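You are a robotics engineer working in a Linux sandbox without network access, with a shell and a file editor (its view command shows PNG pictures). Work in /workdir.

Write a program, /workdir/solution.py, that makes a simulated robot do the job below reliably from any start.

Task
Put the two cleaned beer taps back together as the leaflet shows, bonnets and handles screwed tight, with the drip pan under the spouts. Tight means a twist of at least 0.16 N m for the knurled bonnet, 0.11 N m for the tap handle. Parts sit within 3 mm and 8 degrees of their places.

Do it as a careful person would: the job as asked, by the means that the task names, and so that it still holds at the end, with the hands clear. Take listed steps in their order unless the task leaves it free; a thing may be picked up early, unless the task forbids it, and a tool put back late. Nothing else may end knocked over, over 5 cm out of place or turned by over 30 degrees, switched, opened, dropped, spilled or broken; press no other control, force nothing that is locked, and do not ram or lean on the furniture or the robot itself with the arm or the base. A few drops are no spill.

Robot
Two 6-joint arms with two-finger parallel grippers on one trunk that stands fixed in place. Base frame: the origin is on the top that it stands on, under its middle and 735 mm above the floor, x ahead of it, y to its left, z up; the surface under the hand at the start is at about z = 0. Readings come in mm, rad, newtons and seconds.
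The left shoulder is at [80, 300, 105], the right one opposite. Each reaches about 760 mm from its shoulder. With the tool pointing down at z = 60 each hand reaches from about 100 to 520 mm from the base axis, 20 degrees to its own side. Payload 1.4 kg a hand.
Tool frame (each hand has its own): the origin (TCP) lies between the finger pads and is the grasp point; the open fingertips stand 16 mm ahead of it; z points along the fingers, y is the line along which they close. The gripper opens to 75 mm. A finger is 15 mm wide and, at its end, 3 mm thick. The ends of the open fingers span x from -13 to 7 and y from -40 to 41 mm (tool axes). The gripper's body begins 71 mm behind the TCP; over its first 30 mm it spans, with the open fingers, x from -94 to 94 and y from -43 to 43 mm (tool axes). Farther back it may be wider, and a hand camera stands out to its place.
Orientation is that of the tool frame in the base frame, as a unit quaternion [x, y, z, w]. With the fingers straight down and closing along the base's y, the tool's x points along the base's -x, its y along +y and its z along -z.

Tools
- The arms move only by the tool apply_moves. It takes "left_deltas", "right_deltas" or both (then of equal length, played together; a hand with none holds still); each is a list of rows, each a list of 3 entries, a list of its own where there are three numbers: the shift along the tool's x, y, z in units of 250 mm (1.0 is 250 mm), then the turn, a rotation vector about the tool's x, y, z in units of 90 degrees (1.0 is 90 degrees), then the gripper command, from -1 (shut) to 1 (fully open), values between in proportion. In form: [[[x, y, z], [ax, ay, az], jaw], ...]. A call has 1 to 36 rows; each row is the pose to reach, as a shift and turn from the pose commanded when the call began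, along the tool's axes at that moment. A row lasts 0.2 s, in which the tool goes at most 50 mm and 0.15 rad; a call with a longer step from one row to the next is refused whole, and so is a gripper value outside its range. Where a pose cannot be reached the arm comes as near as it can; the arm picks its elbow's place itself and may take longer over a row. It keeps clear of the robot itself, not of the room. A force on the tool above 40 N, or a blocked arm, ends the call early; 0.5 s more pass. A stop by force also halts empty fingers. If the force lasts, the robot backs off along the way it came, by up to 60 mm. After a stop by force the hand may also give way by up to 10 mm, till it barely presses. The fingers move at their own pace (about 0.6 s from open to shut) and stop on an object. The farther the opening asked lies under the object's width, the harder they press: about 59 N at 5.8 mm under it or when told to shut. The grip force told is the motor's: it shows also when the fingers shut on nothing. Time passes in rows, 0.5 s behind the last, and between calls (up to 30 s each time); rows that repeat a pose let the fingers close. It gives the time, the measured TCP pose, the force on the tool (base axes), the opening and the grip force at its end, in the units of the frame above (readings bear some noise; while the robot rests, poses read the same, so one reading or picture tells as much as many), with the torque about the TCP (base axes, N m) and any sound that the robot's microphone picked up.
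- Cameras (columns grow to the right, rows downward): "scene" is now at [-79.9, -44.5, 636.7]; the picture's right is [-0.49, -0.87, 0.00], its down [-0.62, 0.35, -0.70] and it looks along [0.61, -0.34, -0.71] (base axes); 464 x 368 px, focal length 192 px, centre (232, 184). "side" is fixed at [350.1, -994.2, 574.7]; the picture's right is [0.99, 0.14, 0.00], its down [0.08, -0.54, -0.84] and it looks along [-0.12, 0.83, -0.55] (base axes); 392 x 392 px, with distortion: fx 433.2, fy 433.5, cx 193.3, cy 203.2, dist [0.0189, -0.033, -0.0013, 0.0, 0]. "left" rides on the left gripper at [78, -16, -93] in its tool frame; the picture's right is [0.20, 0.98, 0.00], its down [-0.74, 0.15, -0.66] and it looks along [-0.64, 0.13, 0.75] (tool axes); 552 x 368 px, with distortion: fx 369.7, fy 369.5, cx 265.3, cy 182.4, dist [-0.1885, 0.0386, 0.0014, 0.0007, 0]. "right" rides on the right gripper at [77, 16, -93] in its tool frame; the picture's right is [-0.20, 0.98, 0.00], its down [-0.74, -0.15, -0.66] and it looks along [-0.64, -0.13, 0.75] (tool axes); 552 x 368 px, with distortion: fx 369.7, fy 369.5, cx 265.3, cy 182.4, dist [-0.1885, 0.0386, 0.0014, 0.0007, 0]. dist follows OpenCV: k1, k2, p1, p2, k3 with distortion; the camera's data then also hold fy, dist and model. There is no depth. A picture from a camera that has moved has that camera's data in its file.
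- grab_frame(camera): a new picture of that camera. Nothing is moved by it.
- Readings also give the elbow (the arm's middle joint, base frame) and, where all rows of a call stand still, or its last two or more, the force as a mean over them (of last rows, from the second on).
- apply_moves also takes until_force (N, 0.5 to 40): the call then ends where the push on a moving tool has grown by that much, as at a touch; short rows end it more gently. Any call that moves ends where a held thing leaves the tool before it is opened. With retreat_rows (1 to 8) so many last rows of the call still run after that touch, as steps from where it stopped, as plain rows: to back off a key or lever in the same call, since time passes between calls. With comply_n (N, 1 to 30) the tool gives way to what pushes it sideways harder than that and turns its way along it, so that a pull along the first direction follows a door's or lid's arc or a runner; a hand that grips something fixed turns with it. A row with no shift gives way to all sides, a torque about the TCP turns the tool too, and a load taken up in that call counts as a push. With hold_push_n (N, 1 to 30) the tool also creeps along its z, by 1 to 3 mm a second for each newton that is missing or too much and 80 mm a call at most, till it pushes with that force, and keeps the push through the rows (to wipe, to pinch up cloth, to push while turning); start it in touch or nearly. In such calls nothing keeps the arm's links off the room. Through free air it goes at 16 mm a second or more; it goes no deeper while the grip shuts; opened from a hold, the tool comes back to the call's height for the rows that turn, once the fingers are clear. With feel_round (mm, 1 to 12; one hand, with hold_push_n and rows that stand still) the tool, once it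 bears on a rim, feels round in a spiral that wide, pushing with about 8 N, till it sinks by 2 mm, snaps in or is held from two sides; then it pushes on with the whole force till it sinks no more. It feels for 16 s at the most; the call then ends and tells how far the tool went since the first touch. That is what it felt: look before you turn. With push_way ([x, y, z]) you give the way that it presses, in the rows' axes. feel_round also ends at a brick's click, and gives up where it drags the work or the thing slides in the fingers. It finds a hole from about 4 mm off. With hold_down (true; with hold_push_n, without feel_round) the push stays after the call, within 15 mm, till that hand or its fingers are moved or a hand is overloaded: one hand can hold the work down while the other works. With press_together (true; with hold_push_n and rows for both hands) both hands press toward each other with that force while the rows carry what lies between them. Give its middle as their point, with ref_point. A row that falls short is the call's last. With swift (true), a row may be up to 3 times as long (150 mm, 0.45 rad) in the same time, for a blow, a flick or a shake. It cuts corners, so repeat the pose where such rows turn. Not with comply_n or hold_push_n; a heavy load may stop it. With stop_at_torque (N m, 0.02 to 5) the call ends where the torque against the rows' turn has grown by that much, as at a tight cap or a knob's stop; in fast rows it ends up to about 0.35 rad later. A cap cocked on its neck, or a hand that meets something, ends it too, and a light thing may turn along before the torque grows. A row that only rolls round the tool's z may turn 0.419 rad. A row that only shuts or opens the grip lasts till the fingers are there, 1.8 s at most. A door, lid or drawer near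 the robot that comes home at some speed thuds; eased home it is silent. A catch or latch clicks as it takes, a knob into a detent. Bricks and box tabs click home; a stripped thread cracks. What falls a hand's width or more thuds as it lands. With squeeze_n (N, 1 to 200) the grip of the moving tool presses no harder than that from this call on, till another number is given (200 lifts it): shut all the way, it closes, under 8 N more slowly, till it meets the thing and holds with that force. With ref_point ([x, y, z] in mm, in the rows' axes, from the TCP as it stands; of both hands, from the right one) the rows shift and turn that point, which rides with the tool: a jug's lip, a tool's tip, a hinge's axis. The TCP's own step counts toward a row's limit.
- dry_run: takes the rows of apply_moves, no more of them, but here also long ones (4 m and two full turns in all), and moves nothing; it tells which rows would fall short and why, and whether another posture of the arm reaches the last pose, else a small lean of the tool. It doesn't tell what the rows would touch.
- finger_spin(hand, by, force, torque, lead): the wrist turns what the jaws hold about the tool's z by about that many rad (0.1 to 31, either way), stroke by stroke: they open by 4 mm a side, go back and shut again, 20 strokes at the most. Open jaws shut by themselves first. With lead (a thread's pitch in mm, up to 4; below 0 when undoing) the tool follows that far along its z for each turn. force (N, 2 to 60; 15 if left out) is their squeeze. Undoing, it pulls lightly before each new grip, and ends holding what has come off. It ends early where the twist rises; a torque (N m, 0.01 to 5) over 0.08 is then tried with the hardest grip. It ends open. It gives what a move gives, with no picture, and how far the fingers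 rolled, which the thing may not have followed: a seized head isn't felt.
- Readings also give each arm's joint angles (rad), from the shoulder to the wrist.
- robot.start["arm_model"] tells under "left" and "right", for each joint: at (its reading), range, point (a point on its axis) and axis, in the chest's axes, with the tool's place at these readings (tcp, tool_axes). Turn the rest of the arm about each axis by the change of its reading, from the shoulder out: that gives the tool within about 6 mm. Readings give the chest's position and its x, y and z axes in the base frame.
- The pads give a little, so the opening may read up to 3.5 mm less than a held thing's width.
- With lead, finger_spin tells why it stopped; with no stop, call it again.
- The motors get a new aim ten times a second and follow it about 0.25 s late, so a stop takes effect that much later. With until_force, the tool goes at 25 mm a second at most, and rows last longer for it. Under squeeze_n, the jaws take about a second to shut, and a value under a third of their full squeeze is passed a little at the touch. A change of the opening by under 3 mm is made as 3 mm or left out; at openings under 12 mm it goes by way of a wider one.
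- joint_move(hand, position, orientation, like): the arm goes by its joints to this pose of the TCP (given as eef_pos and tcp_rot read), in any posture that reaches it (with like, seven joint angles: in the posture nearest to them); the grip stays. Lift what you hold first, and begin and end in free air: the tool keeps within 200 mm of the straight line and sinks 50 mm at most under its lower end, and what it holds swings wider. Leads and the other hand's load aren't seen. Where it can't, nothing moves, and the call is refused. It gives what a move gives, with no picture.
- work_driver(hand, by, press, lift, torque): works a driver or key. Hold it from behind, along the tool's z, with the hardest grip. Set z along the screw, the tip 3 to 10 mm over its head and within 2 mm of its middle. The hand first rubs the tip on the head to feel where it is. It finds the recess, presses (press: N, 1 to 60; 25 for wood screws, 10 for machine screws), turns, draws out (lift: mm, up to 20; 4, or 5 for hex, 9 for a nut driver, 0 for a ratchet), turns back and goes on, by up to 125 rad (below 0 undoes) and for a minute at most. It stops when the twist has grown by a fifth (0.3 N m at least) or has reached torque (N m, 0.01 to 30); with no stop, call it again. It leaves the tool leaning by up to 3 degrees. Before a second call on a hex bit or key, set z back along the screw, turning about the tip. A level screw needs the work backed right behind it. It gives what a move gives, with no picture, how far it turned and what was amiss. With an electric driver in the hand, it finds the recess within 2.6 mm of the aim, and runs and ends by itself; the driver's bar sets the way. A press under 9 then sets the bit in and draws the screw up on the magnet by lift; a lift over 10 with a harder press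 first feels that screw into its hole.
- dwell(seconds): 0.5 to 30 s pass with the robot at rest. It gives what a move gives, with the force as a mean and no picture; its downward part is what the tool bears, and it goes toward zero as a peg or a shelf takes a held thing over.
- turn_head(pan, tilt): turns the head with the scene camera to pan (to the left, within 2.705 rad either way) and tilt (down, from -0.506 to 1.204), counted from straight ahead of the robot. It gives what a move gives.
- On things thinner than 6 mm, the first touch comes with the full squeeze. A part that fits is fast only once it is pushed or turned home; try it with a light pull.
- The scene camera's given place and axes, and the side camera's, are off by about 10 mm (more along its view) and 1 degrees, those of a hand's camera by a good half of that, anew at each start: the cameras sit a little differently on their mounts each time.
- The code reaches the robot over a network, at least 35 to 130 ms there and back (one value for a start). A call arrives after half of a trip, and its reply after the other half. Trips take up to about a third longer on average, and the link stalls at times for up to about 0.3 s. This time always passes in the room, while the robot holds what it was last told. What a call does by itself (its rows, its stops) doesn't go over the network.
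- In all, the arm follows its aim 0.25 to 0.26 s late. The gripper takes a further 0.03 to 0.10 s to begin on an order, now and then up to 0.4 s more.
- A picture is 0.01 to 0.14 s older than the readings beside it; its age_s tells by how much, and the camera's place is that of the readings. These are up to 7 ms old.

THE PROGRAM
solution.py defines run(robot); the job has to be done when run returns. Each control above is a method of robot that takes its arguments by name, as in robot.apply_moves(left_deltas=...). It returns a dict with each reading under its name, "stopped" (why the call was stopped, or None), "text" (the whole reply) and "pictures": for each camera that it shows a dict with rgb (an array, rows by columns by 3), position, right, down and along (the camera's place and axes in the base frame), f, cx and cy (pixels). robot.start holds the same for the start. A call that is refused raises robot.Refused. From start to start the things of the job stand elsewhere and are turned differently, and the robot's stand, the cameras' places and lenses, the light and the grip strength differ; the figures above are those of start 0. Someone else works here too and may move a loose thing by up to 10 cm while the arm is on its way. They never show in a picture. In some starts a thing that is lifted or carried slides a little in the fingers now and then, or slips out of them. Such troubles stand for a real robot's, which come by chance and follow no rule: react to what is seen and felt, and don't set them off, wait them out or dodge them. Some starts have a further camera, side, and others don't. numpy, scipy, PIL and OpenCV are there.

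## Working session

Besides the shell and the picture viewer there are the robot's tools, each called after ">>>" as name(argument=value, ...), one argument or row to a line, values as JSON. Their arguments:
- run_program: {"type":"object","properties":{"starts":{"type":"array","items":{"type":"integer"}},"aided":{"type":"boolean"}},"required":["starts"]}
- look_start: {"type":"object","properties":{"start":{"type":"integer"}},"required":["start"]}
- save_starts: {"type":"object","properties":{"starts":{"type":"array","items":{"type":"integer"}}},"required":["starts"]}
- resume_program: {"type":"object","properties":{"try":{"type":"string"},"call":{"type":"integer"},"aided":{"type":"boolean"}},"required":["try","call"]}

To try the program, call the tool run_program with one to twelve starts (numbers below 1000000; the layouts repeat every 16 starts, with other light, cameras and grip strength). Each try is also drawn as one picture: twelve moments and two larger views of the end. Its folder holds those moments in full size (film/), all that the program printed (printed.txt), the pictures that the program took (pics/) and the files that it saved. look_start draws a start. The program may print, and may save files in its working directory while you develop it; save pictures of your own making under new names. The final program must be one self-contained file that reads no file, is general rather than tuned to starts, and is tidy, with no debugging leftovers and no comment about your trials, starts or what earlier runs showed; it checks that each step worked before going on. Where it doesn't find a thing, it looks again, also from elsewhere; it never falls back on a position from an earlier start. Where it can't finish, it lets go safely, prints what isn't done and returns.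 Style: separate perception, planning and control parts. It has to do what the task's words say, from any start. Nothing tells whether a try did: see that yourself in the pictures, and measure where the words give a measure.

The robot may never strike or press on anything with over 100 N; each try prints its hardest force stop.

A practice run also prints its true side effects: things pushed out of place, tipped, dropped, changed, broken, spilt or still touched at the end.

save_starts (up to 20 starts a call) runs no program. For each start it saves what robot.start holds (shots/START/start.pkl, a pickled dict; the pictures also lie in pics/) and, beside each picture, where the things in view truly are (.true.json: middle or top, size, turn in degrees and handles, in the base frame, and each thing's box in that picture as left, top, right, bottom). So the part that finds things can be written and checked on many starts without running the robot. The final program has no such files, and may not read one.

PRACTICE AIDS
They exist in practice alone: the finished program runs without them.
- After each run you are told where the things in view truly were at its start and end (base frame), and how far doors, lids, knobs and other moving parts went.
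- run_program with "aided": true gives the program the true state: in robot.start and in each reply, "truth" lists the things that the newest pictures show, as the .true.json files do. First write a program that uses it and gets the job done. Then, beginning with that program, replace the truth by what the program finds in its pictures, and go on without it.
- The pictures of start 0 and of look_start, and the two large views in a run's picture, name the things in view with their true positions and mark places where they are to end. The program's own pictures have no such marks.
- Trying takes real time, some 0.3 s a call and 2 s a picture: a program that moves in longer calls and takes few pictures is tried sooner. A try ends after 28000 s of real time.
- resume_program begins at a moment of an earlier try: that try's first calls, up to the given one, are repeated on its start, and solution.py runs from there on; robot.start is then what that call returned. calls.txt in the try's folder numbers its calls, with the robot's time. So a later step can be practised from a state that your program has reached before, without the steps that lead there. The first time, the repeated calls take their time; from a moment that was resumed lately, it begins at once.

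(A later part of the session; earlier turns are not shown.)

View /workdir/tmp/m.png

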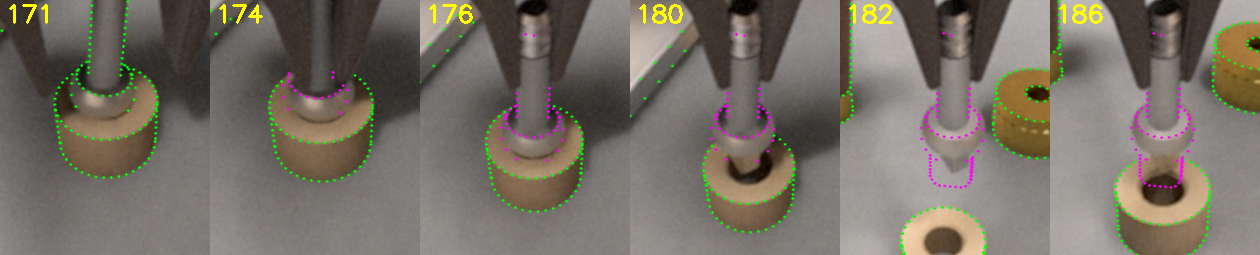

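```bash
cd /workdir && wc -l src/* && cat src/00_head.py src/10_shapes.py src/20_arm.py
```

```text
   112 src/00_head.py
   173 src/10_shapes.py
   118 src/20_arm.py
   169 src/30_picture.py
    84 src/32_fingers.py
   204 src/34_world.py
   106 src/35_judge.py
   192 src/36_search.py
   190 src/40_plan.py
   119 src/50_servo.py
   312 src/60_work.py
   323 src/70_steps.py
    56 src/80_job.py
  2158 total
"""Reassembles two beer taps with one arm, guided by its hand camera.

Lengths are in mm and angles in rad unless a name says otherwise. Poses are 4x4 matrices.
The work frame is the base frame levelled and raised so that the top of the board is z = 0.

Parts of this file: geometry, shapes, arm model, perception, planning, control, the job.
"""
from collections import namedtuple
from functools import partial
from itertools import product

import cv2
import numpy as np
from scipy.spatial import ConvexHull
from scipy.spatial.transform import Rotation


class Trouble(Exception):
    """A step did not work out."""


# ======================================================================================
# Geometry
# ======================================================================================

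UP = np.array([0.0, 0.0, 1.0])


def rotation(vector):
    return cv2.Rodrigues(np.array(vector, float))[0]


def rotation_vector(matrix):
    axis = np.array([matrix[2, 1] - matrix[1, 2], matrix[0, 2] - matrix[2, 0], matrix[1, 0] - matrix[0, 1]])
    sine = np.linalg.norm(axis) / 2
    if sine < 1e-9:
        return axis / 2
    return axis / (2 * sine) * np.arctan2(sine, (np.trace(matrix) - 1) / 2)


def pose(position=(0, 0, 0), axes=np.eye(3)):
    frame = np.eye(4)
    frame[:3, :3] = axes
    frame[:3, 3] = position
    return frame


def upright(position, yaw=0.0):
    return pose(position, rotation(UP * yaw))


def inverse(frame):
    return pose(-frame[:3, :3].T @ frame[:3, 3], frame[:3, :3].T)


def carry(frame, points):
    return np.asarray(points, float) @ frame[:3, :3].T + frame[:3, 3]


def nudged(frame, twist):
    """The frame shifted by twist[:3] and turned about its own origin by twist[3:], in the parent's axes."""
    return pose(frame[:3, 3] + twist[:3], rotation(twist[3:]) @ frame[:3, :3])


def shifted(frame, shift):
    return pose(frame[:3, 3] + shift, frame[:3, :3])


def turned(frame, pivot, turn):
    matrix = rotation(turn)
    return pose(pivot + matrix @ (frame[:3, 3] - pivot), matrix @ frame[:3, :3])


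def twist_between(start, end):
    return np.r_[end[:3, 3] - start[:3, 3], rotation_vector(end[:3, :3] @ start[:3, :3].T)]


def heading(frame):
    return np.arctan2(frame[1, 0], frame[0, 0])


def lean(frame):
    return np.arccos(np.clip(frame[2, 2], -1, 1))


def wrapped(angle, period=2 * np.pi):
    return (angle + period / 2) % period - period / 2


def cross(a, b):
    return np.stack([a[..., 1] * b[..., 2] - a[..., 2] * b[..., 1],
                     a[..., 2] * b[..., 0] - a[..., 0] * b[..., 2],
                     a[..., 0] * b[..., 1] - a[..., 1] * b[..., 0]], -1)


def unit(vectors):
    return vectors / np.maximum(np.linalg.norm(vectors, axis=-1, keepdims=True), 1e-12)


def level(yaw):
    return np.array([np.cos(yaw), np.sin(yaw), 0.0])


def grid(xs, ys, z=0.0):
    return np.stack(np.meshgrid(xs, ys, [z], indexing="ij"), -1).reshape(-1, 3).astype(float)


def circle(radius, z, count=12):
    angles = np.arange(count) * 2 * np.pi / count
    return np.c_[radius * np.cos(angles), radius * np.sin(angles), np.full(count, z)]


# ======================================================================================
# Shapes of the things, each in its own frame with z up
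# ======================================================================================

class Lathe:
    """A turned solid. The profile lists (radius, height) upward on the outside, then inward and down a bore.

    rims and flanks name the profile's corners and stretches whose edges show well in pictures.
    """

    AXES = {"z": np.eye(3), "x": np.eye(3)[[2, 0, 1]], "y": np.eye(3)[[1, 2, 0]]}

    def __init__(self, profile, rims=(), flanks=(), origin=(0, 0, 0), axis="z"):
        self.profile, self.rims, self.flanks = np.array(profile, float), rims, flanks
        self.frame = pose(origin, self.AXES[axis])
        self.centre = carry(self.frame, UP * (self.profile[:, 1].min() + self.profile[:, 1].max()) / 2)
        self.radius = np.hypot(self.profile[:, 0].max(), np.ptp(self.profile[:, 1]) / 2)

    def edges(self, eye, step):
        """Points and tangents of the edges that may show from the eye."""
        eye = carry(inverse(self.frame), eye)
        points, tangents = [np.zeros((0, 3))], [np.zeros((0, 3))]
        for radius, height in self.profile[list(self.rims)]:
            angles = np.linspace(0, 2 * np.pi, max(8, int(2 * np.pi * radius / step)), endpoint=False)
            points.append(np.c_[radius * np.cos(angles), radius * np.sin(angles), np.full(len(angles), height)])
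            tangents.append(np.c_[-np.sin(angles), np.cos(angles), 0 * angles])
        for i in self.flanks:
            (r0, h0), (r1, h1) = self.profile[i:i + 2]
            cosine = (r0 + (r1 - r0) / (h1 - h0) * (eye[2] - h0)) / max(np.hypot(*eye[:2]), 1e-6)
            if abs(cosine) < 1:
                count = max(1, int((h1 - h0) / step))
                for angle in np.arctan2(eye[1], eye[0]) + np.array([1, -1]) * np.arccos(cosine):
                    low, high = (np.array([r * np.cos(angle), r * np.sin(angle), h]) for r, h in ((r0, h0), (r1, h1)))
                    points.append(low + np.outer((np.arange(count) + 0.5) / count, high - low))
                    tangents.append(np.tile(high - low, (count, 1)))
        return carry(self.frame, np.vstack(points)), np.vstack(tangents) @ self.frame[:3, :3].T

    def hides(self, points, eye):
        points, eye = carry(inverse(self.frame), points), carry(inverse(self.frame), eye)
        (x, y, z), (dx, dy, dz) = points.T, unit(eye - points).T
        hit = np.zeros(len(points), bool)
        with np.errstate(all="ignore"):
            for (r0, h0), (r1, h1) in zip(self.profile, self.profile[1:]):
                if h0 == h1:
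                    way = (h0 - z) / dz
                    radius = np.hypot(x + way * dx, y + way * dy)
                    hit |= (way > 0.4) & (radius > min(r0, r1)) & (radius < max(r0, r1))
                    continue
                slope = (r1 - r0) / (h1 - h0)
                radius, growth = r0 - 0.03 * np.sign(h1 - h0) + slope * (z - h0), slope * dz
                a, b = dx * dx + dy * dy - growth ** 2, x * dx + y * dy - radius * growth
                root = np.sqrt(b * b - a * (x * x + y * y - radius ** 2))
                for way in ((root - b) / a, (-root - b) / a):
                    hit |= (way > 0.4) & (z + way * dz > min(h0, h1)) & (z + way * dz < max(h0, h1))
        return hit

    def corners(self):
        """Points whose hull encloses the solid."""
        angles = np.arange(16) * np.pi / 8
        return carry(self.frame, [(r * np.cos(a), r * np.sin(a), h) for r, h in self.profile for a in angles])

    def skin(self):
        """Points all over the solid's surface."""
        stretches = [np.linspace(a, b, 2 + int(np.linalg.norm(b - a) / 10)) for a, b in zip(self.profile, self.profile[1:])]
        return carry(self.frame, np.vstack([circle(r, h, 3 + int(0.7 * r)) for r, h in np.unique(np.vstack(stretches), axis=0)]))


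class Faceted:
    """A convex solid with flat faces; lines name the pairs of its corners between which an edge shows."""

    def __init__(self, corners, lines):
        self.points, self.lines = np.array(corners, float), lines
        self.faces = np.unique(ConvexHull(self.points).equations.round(6), axis=0)
        self.centre = self.points.mean(0)
        self.radius = np.linalg.norm(self.points - self.centre, axis=1).max()

    def edges(self, eye, step):
        points, tangents = [np.zeros((0, 3))], [np.zeros((0, 3))]
        for start, end in self.points[np.array(self.lines, int).reshape(-1, 2)]:
            count = int(np.linalg.norm(end - start) / (step * (2.5 if self.radius > 15 else 0.6)))
            points.append(start + np.outer((np.arange(count) + 0.5) / max(count, 1), end - start))
            tangents.append(np.tile(end - start, (count, 1)))
        return np.vstack(points), np.vstack(tangents)

    def hides(self, points, eye):
        heights = points @ self.faces[:, :3].T + self.faces[:, 3] + 0.05
        rates = (eye - points) @ self.faces[:, :3].T + 1e-9
        enter, leave = np.where(rates < 0, -heights / rates, 0).max(1), np.where(rates > 0, -heights / rates, 1).min(1)
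        return leave > enter

    def corners(self):
        return self.points

    def skin(self):
        """Points all over the top of the solid's bounding box."""
        low, high = self.points.min(0), self.points.max(0)
        return grid(*(np.linspace(a, b, 2 + int((b - a) / 12)) for a, b in zip(low[:2], high[:2])), high[2])


def block(low, high, inset=0.0):
    """A box whose top may be smaller than its bottom."""
    places = np.indices((2, 2, 2)).reshape(3, -1).T
    corners = low + places * np.subtract(high, low) - inset * places[:, 2:] * (2 * places - 1) * [1, 1, 0]
    top = [(1, 3), (3, 7), (7, 5), (5, 1)]
    return Faceted(corners, top + [(a - 1, b - 1) for a, b in top])


def plate(profile, thickness):
    """A flat solid whose (x, z) profile is open at the top."""
    corners = [(x, side * thickness / 2, z) for x, z in profile for side in (1, -1)]
    return Faceted(corners, [(i, i + 2) for i in range(len(corners) - 2)] + [(i, i + 1) for i in range(2, len(corners) - 2, 2)])


BOARD_SIZE = (300.0, 720.0, 9.0)
PAN_SIZE = (150.0, 50.0, 18.0)
PLATE_TOP = 13.0
RAIL_FRONT, RAIL_BACK, RAIL_SIDE, RAIL_WIDTH, RAIL_TOP = -78.0, -22.2, 77.5, 3.9, 20.1
NECK_X, NECK_Y, NECK_TOP, SOCKET_FLOOR = -8.5, 47.9, 135.8, 121.8
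SPOUT_X, SPOUT_END = -43.2, 60.5
PEG_TOP = 8.0
LEVER_TOP, LEVER_FOOT, BALL_IN_HOLDER, BALL_IN_TAP = 44.2, -18.0, 19.8, 129.9
RING_IN_TAP, BONNET_CEILING, BONNET_ON_THREAD, HANDLE_ON_THREAD = 133.9, 16.0, 128.3, 165.3


def stand_solids():
    solids = [
        block((-85, -105, 3), (85, 105, PLATE_TOP)),
        block((RAIL_BACK, -RAIL_SIDE - RAIL_WIDTH, PLATE_TOP), (RAIL_BACK + RAIL_WIDTH, RAIL_SIDE + RAIL_WIDTH, RAIL_TOP)),
        Lathe([(0, -75), (20, -75), (20, 75), (0, 75)], flanks=[1], origin=(55.4, 0, 96.4), axis="y"),
        Lathe([(19.9, PLATE_TOP), (19.9, 96.4)], rims=[0], flanks=[0], origin=(55.4, 0, 0)),
    ]
    for side in (1, -1):
        near, far = sorted([side * RAIL_SIDE, side * (RAIL_SIDE + RAIL_WIDTH)])
        solids += [
            block((RAIL_FRONT, near, PLATE_TOP), (RAIL_BACK, far, RAIL_TOP)),
            Lathe([(12.85, 110), (12.85, NECK_TOP), (10.6, NECK_TOP), (9.5, NECK_TOP - 1.5), (9.5, SOCKET_FLOOR), (0, SOCKET_FLOOR)],
                  rims=[1, 2, 3], flanks=[0], origin=(NECK_X, side * NECK_Y, 0)),
            Lathe([(7.05, SPOUT_END), (7.05, 82)], rims=[0], flanks=[0], origin=(SPOUT_X, side * NECK_Y, 0)),
            Lathe([(0, -43), (8, -43), (8, -28), (13, -18), (13, 27), (17, 27), (17, 55)], origin=(0, side * NECK_Y, 100), axis="x"),
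        ]
    return solids


BALL = [(8.3 * np.cos(angle), 8.3 * np.sin(angle)) for angle in np.radians([-60, -45, -30, -15, 0, 15, 33.5])]
LEVER = Lathe(BALL + [(4, 4.6), (4, 32.6), (4, LEVER_TOP - 1.15), (2.85, LEVER_TOP), (0, LEVER_TOP)], rims=[6, 8, 10], flanks=[0, 1, 2, 3, 4, 5, 7, 8])
TONGUE = plate([(-5.6, -6), (-5.6, LEVER_FOOT + 2.8), (-3.8, LEVER_FOOT), (3.8, LEVER_FOOT), (5.6, LEVER_FOOT + 2.8), (5.6, -6)], 4.7)

SOLIDS = {
    "stand": stand_solids(),
    "pan": [block((-74.6, -24.6, 0.6), (74.6, 24.6, PAN_SIZE[2]), 1.2)],
    "seal": [Lathe([(8.8, 0), (8.8, 4), (6.1, 4), (6.1, 0)], rims=[0, 1, 2], flanks=[0])],
    "holder": [Lathe([(13.3, 0), (13.3, 16), (6.5, 16), (6.5, 0)], rims=[0, 1], flanks=[0])],
    "lever": [LEVER],
    "tongue": [TONGUE],
    "keyed lever": [LEVER, TONGUE],
    "ring": [Lathe([(8.85, 0), (8.85, 6), (4.6, 6), (4.6, 0)], rims=[0, 1, 2], flanks=[0])],
    "bonnet": [Lathe([(17.5, 0), (17.5, 20), (5.3, 20), (5.3, 16), (0, 16)], rims=[0, 1, 2], flanks=[0])],
    "handle": [Lathe([(9.07, 0), (9.07, 14.5), (9.37, 14.5), (14.07, 76), (11, 85), (0, 87)], rims=[0, 2], flanks=[0, 2])],
}

# One finger in the tool frame, y counted outward from its pad: corners, the edges that show, and two convex pieces.
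FINGER_CORNERS = np.array([(7, 0, 16), (7, 2.9, 16), (-6, 0, 15.2), (7.1, 0, 0), (7.1, 7.6, -11.3), (7.2, 3.2, -52),
                           (7.2, 23.4, -49.2), (-47.9, 2.1, -32.3), (12, 3, -75), (12, 32, -64), (-70, 2, -57)], float)
FINGER_EDGES = [(0, 1), (0, 2), (0, 3), (1, 4), (3, 5), (4, 6), (2, 7)]
FINGER_PIECES = [[0, 1, 2, 3, 4], [2, 3, 4, 5, 6, 7], [5, 6, 7, 8, 9, 10]]
FINGER_BASE = block((-94, 0, -75), (12, 30, -58))
PALM = block((-94, -43, -101), (35, 43, -71))
WRIST = block((-80, -35, -190), (-10, 35, -101))
HAND_CAMERA = block((60, -38, -122), (104, 38, -78))
TIP = np.array([0.0, 0.0, 16.0])
FULL_OPENING = 75.0


# ======================================================================================
# Arm model
# ======================================================================================

JOINTS = [0, 1, 3, 4, 5, 6]
ELBOW_LIMIT = 2.85


class Chain:
    """The nominal kinematics of one arm, in the base frame."""

    def __init__(self, start, hand):
        model = start["arm_model"][hand]
        self.rest = np.array(model["at"])[JOINTS]
        self.low, self.high = np.array(model["range"])[JOINTS].T
        self.high[2] = min(self.high[2], ELBOW_LIMIT)
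        chest = np.array(start["chest position"])
        self.pivots = np.array(model["point"])[JOINTS] + chest
        self.axes = unit(np.array(model["axis"])[JOINTS])
        self.tool = pose(np.array(model["tcp"]) + chest, Rotation.from_matrix(np.array(model["tool_axes"]).T).as_matrix())

    def forward(self, joints):
        """The tool's pose, and a point on each joint's axis with that axis."""
        turn, shift = np.eye(3), np.zeros(3)
        pivots, axes = np.empty((6, 3)), np.empty((6, 3))
        for i in range(6):
            pivots[i], axes[i] = turn @ self.pivots[i] + shift, turn @ self.axes[i]
            turn = turn @ rotation(self.axes[i] * (joints[i] - self.rest[i]))
            shift = pivots[i] - turn @ self.pivots[i]
        return pose(shift, turn) @ self.tool, pivots, axes

    def solve(self, goal, guess, forward=None):
        """The joint angles that put the tool at the goal, or None. Joint limits are not checked."""
        joints = np.array(guess, float)
        for _ in range(40):
            tool, pivots, axes = (forward or self.forward)(joints)
            error = twist_between(tool, goal)
            if np.abs(error[:3]).max() < 0.01 and np.abs(error[3:]).max() < 5e-5:
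                return joints
            step = np.linalg.lstsq(joint_twists(pivots, axes, tool[:3, 3]), error, rcond=1e-6)[0]
            joints += step * min(1.0, 0.4 / np.abs(step).max())
        return None

    def margin(self, joints):
        return min((joints - self.low).min(), (self.high - joints).min())


def joint_twists(pivots, axes, point):
    """How a frame at this point shifts and turns per rad of each joint."""
    return np.vstack([cross(axes, point - pivots).T, axes.T])


class ArmModel:
    """Where the tool and its camera truly are in the work frame, given the joint readings.

    The errors of the nominal chain are a vector of parameters that perception estimates.
    """

    SPREADS = {
        "offset": [0.004, 0.03, 0.03, 0.03, 0.03, 0.04],
        "gain": [0.008] * 6,
        "sag": [0.002, 0.004, 0.002],
        "play": [0.0015] + [0.001] * 5,
        "stretch": [1.5, 1.5],
        "base": [8.0, 0.012, 0.015],
        "mount": [1.5, 1.5, 1.5, 0.006, 0.006, 0.006],
        "drift": [0.0012] * 6,
    }
    USUAL_POSTURE = np.array([0.0, 0.2, 1.7, 1.2, 1.57, 0.0])

    def __init__(self, chain, mount):
        self.chain, self.mount = chain, mount
        self.spread = np.concatenate(list(self.SPREADS.values()))
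        ends = np.cumsum([len(spread) for spread in self.SPREADS.values()])
        self.slot = {name: slice(end - len(spread), end) for (name, spread), end in zip(self.SPREADS.items(), ends)}
        self.errors = np.zeros(ends[-1])
        self.errors[self.slot["base"]][0] = -BOARD_SIZE[2] - 2
        self.errors[self.slot["play"]] = [-0.002] + [-0.0005] * 5

    def _loads(self, joints):
        """The gravity torque on the shoulder, the elbow and the wrist, roughly in N m."""
        tool, pivots, axes = self.chain.forward(joints)
        spots = np.array([(pivots[1] + pivots[2]) / 2, (pivots[2] + pivots[3]) / 2, pivots[3], pivots[4], carry(tool, [0, 0, -110])])
        weights = np.array([1.0, 1.0, 0.45, 0.4, 0.8]) * 9.81e-3
        return np.array([weights[first:] @ (cross(spots[first:] - pivots[joint], -UP) @ axes[joint])
                         for joint, first in ((1, 0), (2, 1), (3, 3))])

    def forward(self, joints, sense=0.0):
        """Like Chain.forward. The sense is the way that each joint last moved, from -1 to 1."""
        error = {name: self.errors[slot] for name, slot in self.slot.items()}
        true = joints + error["offset"] + error["drift"] + error["play"] * sense + error["gain"] * (joints - self.USUAL_POSTURE)
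        true[1:4] += error["sag"] * self._loads(joints)
        tool, pivots, axes = self.chain.forward(true)
        tool = shifted(tool, error["stretch"] @ unit(np.diff(pivots[1:4], axis=0)))
        tool = tool @ nudged(self.mount, error["mount"]) @ inverse(self.mount)
        foot = self.chain.pivots[0]
        base = shifted(turned(np.eye(4), foot, [error["base"][1], error["base"][2], 0]), UP * error["base"][0])
        return base @ tool, carry(base, pivots), axes @ base[:3, :3].T

    def camera(self, joints, sense):
        """The camera's pose, and its twist per unit of each error."""
        tool, pivots, axes = self.forward(joints, sense)
        camera = tool @ self.mount
        twists = joint_twists(pivots, axes, camera[:3, 3])
        base = joint_twists(self.chain.pivots[[0, 0]], np.eye(3)[:2], camera[:3, 3])
        columns = {
            "offset": twists,
            "gain": twists * (joints - self.USUAL_POSTURE),
            "sag": twists[:, 1:4] * self._loads(joints),
            "play": twists * sense,
            "stretch": np.vstack([unit(np.diff(pivots[1:4], axis=0)).T, np.zeros((3, 2))]),
            "base": np.c_[np.r_[UP, 0, 0, 0], base],
            "mount": np.kron(np.eye(2), tool[:3, :3]),
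            "drift": twists,
        }
        return camera, np.hstack([columns[name] for name in self.SPREADS])
```

```bash
cd /workdir && cat src/30_picture.py src/32_fingers.py src/34_world.py
```

```text
# ======================================================================================
# Perception: pictures and edges
# ======================================================================================

class Picture:
    """One camera picture with its lens."""

    def __init__(self, data):
        self.rgb = np.asarray(data["rgb"], np.float32)
        self.sharp = cv2.GaussianBlur(self.rgb, (0, 0), 0.6)
        self.size = np.array(self.rgb.shape[1::-1])
        self.focal = np.array([data["f"], data.get("fy", data["f"])])
        self.centre = np.array([data["cx"], data["cy"]])
        self.distortion = np.asarray(data.get("dist", np.zeros(5)), float)
        axes = np.array([data["right"], data["down"], data["along"]]).T
        self.told_pose = pose(data["position"], Rotation.from_matrix(axes).as_matrix())
        self._edge_maps = None

    def project(self, camera, points):
        local = (points - camera[:3, 3]) @ camera[:3, :3]
        depth = np.maximum(local[..., 2], 1.0)
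        return self.through_lens(local[..., 0] / depth, local[..., 1] / depth)

    def through_lens(self, x, y):
        squared = np.minimum(x * x + y * y, 2.0)
        k1, k2, p1, p2, k3 = self.distortion
        scale = 1 + squared * (k1 + squared * (k2 + squared * k3))
        bent = np.stack([x * scale + 2 * p1 * x * y + p2 * (squared + 2 * x * x),
                         y * scale + 2 * p2 * x * y + p1 * (squared + 2 * y * y)], -1)
        return bent * self.focal + self.centre

    def holds(self, pixels, border=3):
        return ((pixels >= border) & (pixels < self.size - 1 - border)).all(-1)

    def rays(self, camera, pixels):
        lens = np.array([[self.focal[0], 0, self.centre[0]], [0, self.focal[1], self.centre[1]], [0, 0, 1]])
        flat = cv2.undistortPoints(np.array(pixels, float).reshape(-1, 1, 2), lens, self.distortion).reshape(-1, 2)
        return np.c_[flat, np.ones(len(flat))] @ camera[:3, :3].T

    def edges_across(self, pixels, normals, reach):
        """Along each normal: the offsets at which the picture has an edge, and how clear each is (0 to 1)."""
        steps = np.arange(-reach - 1, reach + 1.01, 0.5)
        profiles = 0
        for side in (-1, 0, 1):
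            spots = (pixels + side * normals[:, ::-1] * [-1, 1])[:, None] + steps[:, None] * normals[:, None]
            profiles = profiles + cv2.remap(self.sharp, spots.astype(np.float32), None, cv2.INTER_CUBIC, borderMode=cv2.BORDER_REPLICATE)
        slope = np.linalg.norm(profiles[:, 4:] - profiles[:, :-4], axis=2) / 6
        before, here, after = slope[:, :-2], slope[:, 1:-1], slope[:, 2:]
        peak = (here > before) & (here >= after) & (here > 2.0)
        offsets = steps[3:-3] + 0.25 * (before - after) / np.where(peak, before - 2 * here + after, -np.inf)
        return offsets, peak * here / (here + 8)

    def edge_maps(self):
        """How clearly each pixel lies on an edge, for eight directions of the edge's normal."""
        if self._edge_maps is None:
            soft = cv2.GaussianBlur(self.rgb, (0, 0), 1.3)
            dx, dy = cv2.Sobel(soft, -1, 1, 0, scale=1 / 8), cv2.Sobel(soft, -1, 0, 1, scale=1 / 8)
            xx, xy, yy = (dx * dx).sum(2), (dx * dy).sum(2), (dy * dy).sum(2)
            slopes = np.array([np.sqrt(np.maximum(xx * c * c + 2 * xy * c * s + yy * s * s, 0))
                               for c, s in zip(np.cos(np.arange(8) * np.pi / 8), np.sin(np.arange(8) * np.pi / 8))], np.float32)
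            clear = np.maximum(slopes - np.roll(slopes, 4, axis=0), 0)
            self._edge_maps = clear / (clear + 4)
        return self._edge_maps

    def edge_score(self, pixels, normals, covered=None):
        """The mean edge clarity under outlines (last axis: their points); unseen points count a little."""
        directions = np.round(np.arctan2(normals[..., 1], normals[..., 0]) / (np.pi / 8)).astype(int) % 8
        seen = self.holds(pixels, 1)
        columns, rows = np.moveaxis(np.clip(pixels + 0.5, 0, self.size - 1).astype(int), -1, 0)
        if covered is not None:
            seen &= ~covered[rows, columns]
        return np.where(seen, self.edge_maps()[directions, rows, columns], 0.12).mean(-1)


class Outline:
    """Points on the visible edges of shapes, as a camera sees them."""

    def __init__(self, picture, camera, points, tangents, owners=None):
        self.points = points
        self.owners = np.zeros(len(points), int) if owners is None else owners
        self.pixels = picture.project(camera, points)
        slopes = np.stack([picture.project(camera, points + 0.01 * axis) - self.pixels for axis in np.eye(3)], -1) / 0.01
        along = unit(np.einsum("nij,nj->ni", slopes, tangents))
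        self.normals = along[:, ::-1] * [1, -1]
        self.gradients = np.einsum("ni,nij->nj", self.normals, slopes)

    def __len__(self):
        return len(self.points)

    def keep(self, chosen):
        for name in ("points", "owners", "pixels", "normals", "gradients"):
            setattr(self, name, getattr(self, name)[chosen])
        return self

    def keep_seen(self, picture, covered=None):
        self.keep(picture.holds(self.pixels))
        if covered is not None:
            self.keep(~covered[self.pixels[:, 1].astype(int), self.pixels[:, 0].astype(int)])
        return self

    def motion(self, pivot):
        """How far each edge point moves across itself, in pixels, per twist of its shape about the pivot."""
        return np.c_[self.gradients, cross(self.points - pivot, self.gradients)]


def nearest_edges(edges, expected, blur):
    """The edge near each expected offset, and the trust (0 to 1) that there is one."""
    offsets, clarity = edges
    weights = clarity * np.exp(-0.5 * ((offsets - expected[:, None]) / blur) ** 2)
    total = weights.sum(1)
    return (weights * offsets).sum(1) / np.maximum(total, 1e-12), total / (total + 0.15)


def clarity_near(picture, outline, play):
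    """The mean edge clarity under the outline, at best if it may shift by this many pixels."""
    if len(outline) < 5:
        return 0.0
    steps = np.arange(-play, play + 0.1, 0.5)
    offsets, clarity = picture.edges_across(outline.pixels, outline.normals, 5)
    expected = (grid(steps, steps)[:, :2] @ outline.normals.T)[..., None]
    return np.minimum((clarity * np.exp(-0.5 * ((offsets - expected) / 0.7) ** 2)).sum(2), 1).mean(1).max()


def fit_to_edges(outline_at, picture, covariance, blurs, start=None):
    """Finds the change of some parameters that lays an outline on the picture's edges.

    outline_at(change) gives the outline, its motion per parameter and each point's weight.
    Returns the change, its covariance, the last outline and the trust in each of its points.
    """
    change = np.zeros(len(covariance)) if start is None else start.copy()
    prior = information = np.linalg.inv(covariance)
    for blur in blurs:
        outline, motion, weights = outline_at(change)
        trust, step = np.zeros(len(outline)), np.zeros(len(change))
        if not len(outline):
            break
        edges = picture.edges_across(outline.pixels, outline.normals, int(2.5 * blur + 2))
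        for _ in range(6):
            offsets, trust = nearest_edges(edges, motion @ step, blur)
            weighted = motion.T * (trust * weights / min(blur, 1.5) ** 2)
            information = prior + weighted @ motion
            step = np.linalg.solve(information, weighted @ offsets - prior @ change)
        change = change + step
    return change, np.linalg.inv(information), outline, trust


def search_edges(picture, outline, motion, weights, covariance, starts=150):
    """The change of parameters, sought from many starts a few pixels apart, that lays an outline on the most edges."""
    values, vectors = np.linalg.eigh(covariance)
    root = vectors * np.sqrt(np.maximum(values, 0))
    _, sizes, ways = np.linalg.svd(motion @ root / np.sqrt(len(motion)), full_matrices=False)
    ways, sizes = root @ ways[sizes > 0.25].T, sizes[sizes > 0.25]
    basis, rows, reach = motion @ ways, np.arange(len(motion)), 20
    offsets, clarity = picture.edges_across(outline.pixels, outline.normals, reach + 0.5)
    steps = np.arange(-reach, reach + 0.1, 0.5)
    trials = np.random.default_rng(0).normal(size=(starts, len(sizes))) * np.minimum(1, 3.5 / sizes) * np.linspace(0, 1.4, starts)[:, None]
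    products = (basis[:, :, None] * basis[:, None]).reshape(len(basis), -1)
    for blur in (2.0, 1.3, 0.8):
        kernel = np.exp(-0.5 * ((steps[:, None] - steps) / blur) ** 2)
        total = clarity @ kernel
        nearest, trust = (clarity * offsets) @ kernel / np.maximum(total, 1e-9), weights[:, None] * total / (total + 0.15)
        for _ in range(5):
            columns = np.clip(np.round((trials @ basis.T + reach) * 2).astype(int), 0, len(steps) - 1)
            trusted = trust[rows, columns]
            information = (trusted @ products).reshape(starts, len(sizes), len(sizes)) + np.eye(len(sizes))
            trials = np.linalg.solve(information, ((trusted * nearest[rows, columns]) @ basis)[..., None])[..., 0]
    return ways @ trials[(np.minimum(total[rows, columns], 1) @ weights - 0.1 * (trials ** 2).sum(1)).argmax()]


def silhouette(picture, camera, hulls, grow=0):
    """The pixels covered by the convex hulls of these sets of points."""
    mask = np.zeros(picture.rgb.shape[:2], np.uint8)
    for points in hulls:
        local = carry(inverse(camera), points)
        hull = cv2.convexHull((local[:, :2] / np.maximum(local[:, 2:], 1)).astype(np.float32))[:, 0]
        border = np.linspace(hull, np.roll(hull, -1, axis=0), 40, axis=1).reshape(-1, 2)
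        pixels = picture.through_lens(*np.clip(border, -1.3, 1.3).T)
        cv2.fillPoly(mask, [(pixels * 8).astype(np.int32)], 1, shift=3)
    if grow:
        mask = cv2.dilate(mask, cv2.getStructuringElement(cv2.MORPH_ELLIPSE, (2 * grow + 1, 2 * grow + 1)))
    return mask > 0


def finger_corners(opening, side):
    return (FINGER_CORNERS + [0, opening / 2, 0]) * [1, side, 1]


def finger_hulls(opening, sides=(1, -1)):
    return [finger_corners(opening, side)[piece] for side in sides for piece in FINGER_PIECES] + [PALM.corners()]


def finger_outline(picture, mount, opening):
    points, tangents = [], []
    for side in (1, -1):
        corners = finger_corners(opening, side)
        for first, second in FINGER_EDGES:
            way = corners[second] - corners[first]
            count = max(3, int(np.linalg.norm(way) / 1.5))
            points.append(corners[first] + np.outer((np.arange(count) + 1) / (count + 1), way))
            tangents.append(np.tile(way, (count, 1)))
    outline = Outline(picture, mount, np.vstack(points), np.vstack(tangents))
    outline.keep(picture.holds(outline.pixels, 5))
    mask = silhouette(picture, mount, finger_hulls(opening))
    inside = [mask[tuple((outline.pixels + gap * outline.normals + 0.5).astype(int).T[::-1])] for gap in (-3, 3)]
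    return outline.keep(inside[0] != inside[1])


def best_shift(picture, outline, reach, covered=None, rolls=(0.0,)):
    """How far each outline point moves across itself under the shift and roll that suit the picture best."""
    thinned = slice(None, None, max(1, len(outline) // 250))
    middle = outline.pixels.mean(0)
    sideways = (outline.pixels - middle)[:, ::-1] * [-1, 1]
    steps = np.arange(-(reach // 2) * 2, reach + 1, 2)
    shifts = np.stack(np.meshgrid(steps, steps), -1).reshape(-1, 1, 2)
    scores = np.array([picture.edge_score((outline.pixels + roll * sideways)[thinned] + shifts, outline.normals[thinned], covered)
                       for roll in rolls])
    roll, shift = np.unravel_index(scores.argmax(), scores.shape)
    return ((shifts[shift] + rolls[roll] * sideways) * outline.normals).sum(1)


def change_for(offsets, motion, covariance):
    """The likeliest change of parameters that moves an outline by about these offsets."""
    weighted = motion.T * (10 / len(offsets))
    return np.linalg.solve(np.linalg.inv(covariance) + weighted @ motion, weighted @ offsets)


def fit_fingers(picture, opening, mount, covariance, depth=None):
    """Refines the camera's pose in the tool frame; with a depth, starts from a wide search that much nearer."""
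    def outline_at(change):
        camera = nudged(mount, change)
        outline = finger_outline(picture, camera, opening)
        return outline, -outline.motion(camera[:3, 3]), np.full(len(outline), 0.5)

    start, blurs = np.zeros(6), (2.5, 1.5, 0.8)
    if depth is not None:
        start[:3], blurs = depth * mount[:3, 2], (6, 4) + blurs
        for reach in (40, 12):
            outline, motion, _ = outline_at(start)
            start += change_for(best_shift(picture, outline, reach, rolls=(-0.03, 0, 0.03)), motion, covariance)
    change, covariance, _, trust = fit_to_edges(outline_at, picture, covariance, blurs, start)
    return trust.mean(), nudged(mount, change), covariance


def find_mount(shots, told_mount):
    """The hand camera's true pose in the tool frame, from (picture, opening) pairs; None if the fingers don't show."""
    covariance = np.diag([7.0] * 3 + [0.01] * 3) ** 2
    fits = [fit_fingers(*shots[0], told_mount, covariance, depth) for depth in range(-18, 19, 6)]
    match, mount, covariance = max(fits, key=lambda fit: fit[0])
    for shot in shots[1:]:
        match, mount, covariance = fit_fingers(*shot, mount, covariance)
    return mount if match > 0.6 else None


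# ======================================================================================
# Perception: where the things are, and what the arm's errors are
# ======================================================================================

STANDING = (0.1, 0.002, 0.002)
GOOD_MATCH = 0.5


class Thing:
    """A thing of some kind with its pose; match and seen tell how it showed in the last picture."""

    def __init__(self, kind, frame):
        self.kind, self.pose = kind, frame
        self.match, self.seen, self.sightings = 0.0, 0, 0

    @property
    def position(self):
        return self.pose[:3, 3]

    def point(self, x=0.0, y=0.0, z=0.0):
        return carry(self.pose, [x, y, z])

    def shows(self):
        return self.seen >= 10 and self.match >= GOOD_MATCH


class View:
    """A hand camera picture with the arm's state, and the pixels that the hand and its load cover."""

    def __init__(self, picture, joints, sense, mount, opening):
        self.picture, self.joints, self.sense, self.mount, self.opening = picture, joints, sense, mount, opening
        self.by_side = {side: silhouette(picture, mount, finger_hulls(opening, [side]), 3) for side in (1, -1)}
        self.fingers = self.covered = self.by_side[1] | self.by_side[-1]

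    def behind_fingers(self, outline):
        """Which points of an outline in the tool frame the fingers may hide; one hides nothing on the camera's side of its pad."""
        columns, rows = outline.pixels.astype(int).T
        return np.any([mask[rows, columns] & (np.maximum(side * outline.points[:, 1], side * self.mount[1, 3]) > self.opening / 2 - 1)
                       for side, mask in self.by_side.items()], axis=0)


def outline_of(picture, camera, placed, covered=None, blockers=(), spacing=4):
    """The outline of (kind, pose) pairs, less what they, the blockers and the covered pixels hide."""
    eye = camera[:3, 3]
    points, tangents, owners, solids = [np.zeros((0, 3))], [np.zeros((0, 3))], [np.zeros(0, int)], []
    for index, (kind, frame) in enumerate(list(placed) + list(blockers)):
        local_eye = carry(inverse(frame), eye)
        for solid in SOLIDS[kind]:
            way = carry(frame, solid.centre) - eye
            distance = np.linalg.norm(way)
            if way @ camera[:3, 2] < 0.65 * distance - solid.radius:
                continue
            solids.append((solid, frame, way))
            if index < len(placed):
                spots, ways = solid.edges(local_eye, spacing * distance / picture.focal[0])
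                points.append(carry(frame, spots))
                tangents.append(ways @ frame[:3, :3].T)
                owners.append(np.full(len(spots), index))
    outline = Outline(picture, camera, np.vstack(points), np.vstack(tangents), np.concatenate(owners))
    outline.keep(unit(outline.points - eye) @ camera[:3, 2] > 0.65).keep_seen(picture, covered)
    rays, hidden = unit(outline.points - eye), np.zeros(len(outline), bool)
    for solid, frame, way in solids:
        near = ~hidden & (way @ way - (rays @ way) ** 2 < solid.radius ** 2)
        if near.any():
            back = inverse(frame)
            hidden[near] = solid.hides(carry(back, outline.points[near]), carry(back, eye))
    return outline.keep(~hidden)


def point_weights(outline, kinds):
    """Neighbouring edge points err alike, so each thing counts as a limited number of them."""
    counts = np.bincount(outline.owners, minlength=len(kinds))
    limits = np.array([{"stand": 90, "pan": 50}.get(kind, 25) for kind in kinds])
    return np.minimum(1, limits / np.maximum(counts, 1))[outline.owners]


class World:
    """A Kalman filter over the arm's errors and the poses of the things."""

    def __init__(self, arm):
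        self.arm, self.things = arm, []
        self.covariance = np.diag(arm.spread ** 2)
        self.last_joints = arm.chain.rest

    def slot(self, thing):
        start = len(self.arm.errors) + 6 * self.things.index(thing)
        return slice(start, start + 6)

    def of_kind(self, kind):
        return [thing for thing in self.things if thing.kind == kind]

    def spread(self, thing):
        return np.sqrt(np.diag(self.covariance)[self.slot(thing)])

    def _following(self, thing, leader):
        """The twist of a thing per twist of another one that carries it."""
        matrix = np.eye(6)
        matrix[:3, 3:] = cross(np.eye(3), thing.position - leader.position).T
        return matrix

    def add(self, thing, spread, on=None):
        size = len(self.covariance)
        grow = np.vstack([np.eye(size), np.zeros((6, size))])
        if on is not None:
            grow[size:, self.slot(on)] = self._following(thing, on)
        self.covariance = grow @ self.covariance @ grow.T
        self.covariance[size:, size:] += np.diag(np.square(spread))
        self.things.append(thing)
        return thing

    def remove(self, thing):
        kept = np.delete(np.arange(len(self.covariance)), self.slot(thing))
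        self.covariance = self.covariance[np.ix_(kept, kept)]
        self.things.remove(thing)

    def loosen(self, thing, spread, riders=()):
        """Allows for a move of the thing, and of those that ride on it."""
        moves = np.zeros((len(self.covariance), 6))
        for each in (thing, *riders):
            moves[self.slot(each)] = self._following(each, thing) * spread
        self.covariance += moves @ moves.T

    def _let_drift(self, joints):
        """The arm's unexplained errors change as it moves."""
        travel = np.abs(joints - self.last_joints)
        kept = np.full(6, 0.96 * np.exp(-travel.max() / 0.3))
        kept[0] *= np.exp(-travel[0] / 0.01)
        slot = self.arm.slot["drift"]
        self.arm.errors[slot] *= kept
        self.covariance[slot] *= kept[:, None]
        self.covariance[:, slot] *= kept
        self.covariance[slot, slot] += np.diag((1 - kept ** 2) * self.arm.spread[slot] ** 2)
        self.last_joints = joints

    def camera(self, view):
        return self.arm.camera(view.joints, view.sense)[0]

    def _outline(self, view, things, change):
        count = len(self.arm.errors)
        before = self.arm.errors
        self.arm.errors = before + change[:count]
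        camera, twists = self.arm.camera(view.joints, view.sense)
        self.arm.errors = before
        placed = [(thing.kind, nudged(thing.pose, change[self.slot(thing)])) for thing in things]
        others = [(thing.kind, thing.pose) for thing in self.things if thing not in things]
        outline = outline_of(view.picture, camera, placed, view.covered, others)
        motion = np.zeros((len(outline), len(change)))
        motion[:, :count] = -outline.motion(camera[:3, 3]) @ twists
        for index, thing in enumerate(things):
            own = outline.owners == index
            motion[own, self.slot(thing)] = outline.motion(placed[index][1][:3, 3])[own]
        return outline, motion, point_weights(outline, [thing.kind for thing in things])

    def _fit(self, view, things, covariance):
        """The score of the best fit under this covariance, and what fit_to_edges tells of it."""
        def outline_at(change):
            return self._outline(view, things, change)

        start = np.zeros(len(covariance))
        outline, motion, weights = outline_at(start)
        spread = np.percentile(np.sqrt(((motion @ covariance) * motion).sum(1)), 80) if len(outline) >= 10 else 0
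        for reach, rolls in ((min(60, int(3 * spread)), np.arange(-4, 5) * 0.025), (10, (-0.015, 0, 0.015))) if spread > 5 else ():
            if len(outline) >= 10:
                start += change_for(best_shift(view.picture, outline, reach, view.covered, rolls), motion, covariance)
                outline, motion, weights = outline_at(start)
        for _ in range(int(spread > 1.5) + int(spread > 5)):
            if len(outline) >= 10:
                start += search_edges(view.picture, outline, motion, weights, covariance)
                outline, motion, weights = outline_at(start)
        change, covariance, outline, trust = fit_to_edges(outline_at, view.picture, covariance, (1.4, 0.8), start)
        weights = point_weights(outline, [thing.kind for thing in things])
        return trust @ weights / (weights.sum() + 5), change, covariance, outline, trust

    def _doubted(self):
        """The covariance if the arm's errors were much less well known than the pictures so far suggest."""
        covariance, count = self.covariance.copy(), len(self.arm.errors)
        covariance[:count, :count] += np.diag((0.25 * self.arm.spread) ** 2)
        return covariance

    def observe(self, view, things=None):
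        """Corrects the estimate by the edges of these things. Those that don't fit the picture are left out."""
        self._let_drift(view.joints)
        things = list(self.things if things is None else things)
        fit = self._fit(view, things, self.covariance)
        if fit[0] < 0.68 and len(fit[3]) > 100:
            fit = max(fit, self._fit(view, things, self._doubted()), key=lambda each: each[0] + 0.04 * (each is fit))
        while True:
            _, change, covariance, outline, trust = fit
            for index, thing in enumerate(things):
                own = outline.owners == index
                thing.seen, thing.match = own.sum(), trust[own].mean() if own.any() else 0.0
            fitting = [thing for thing in things if thing.seen < 10 or thing.shows()]
            if len(fitting) == len(things):
                break
            if not fitting:
                return
            things = fitting
            fit = self._fit(view, things, self.covariance)
        self.arm.errors = self.arm.errors + change[:len(self.arm.errors)]
        for thing in self.things:
            thing.pose = nudged(thing.pose, change[self.slot(thing)])
        self.covariance = (covariance + covariance.T) / 2
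```

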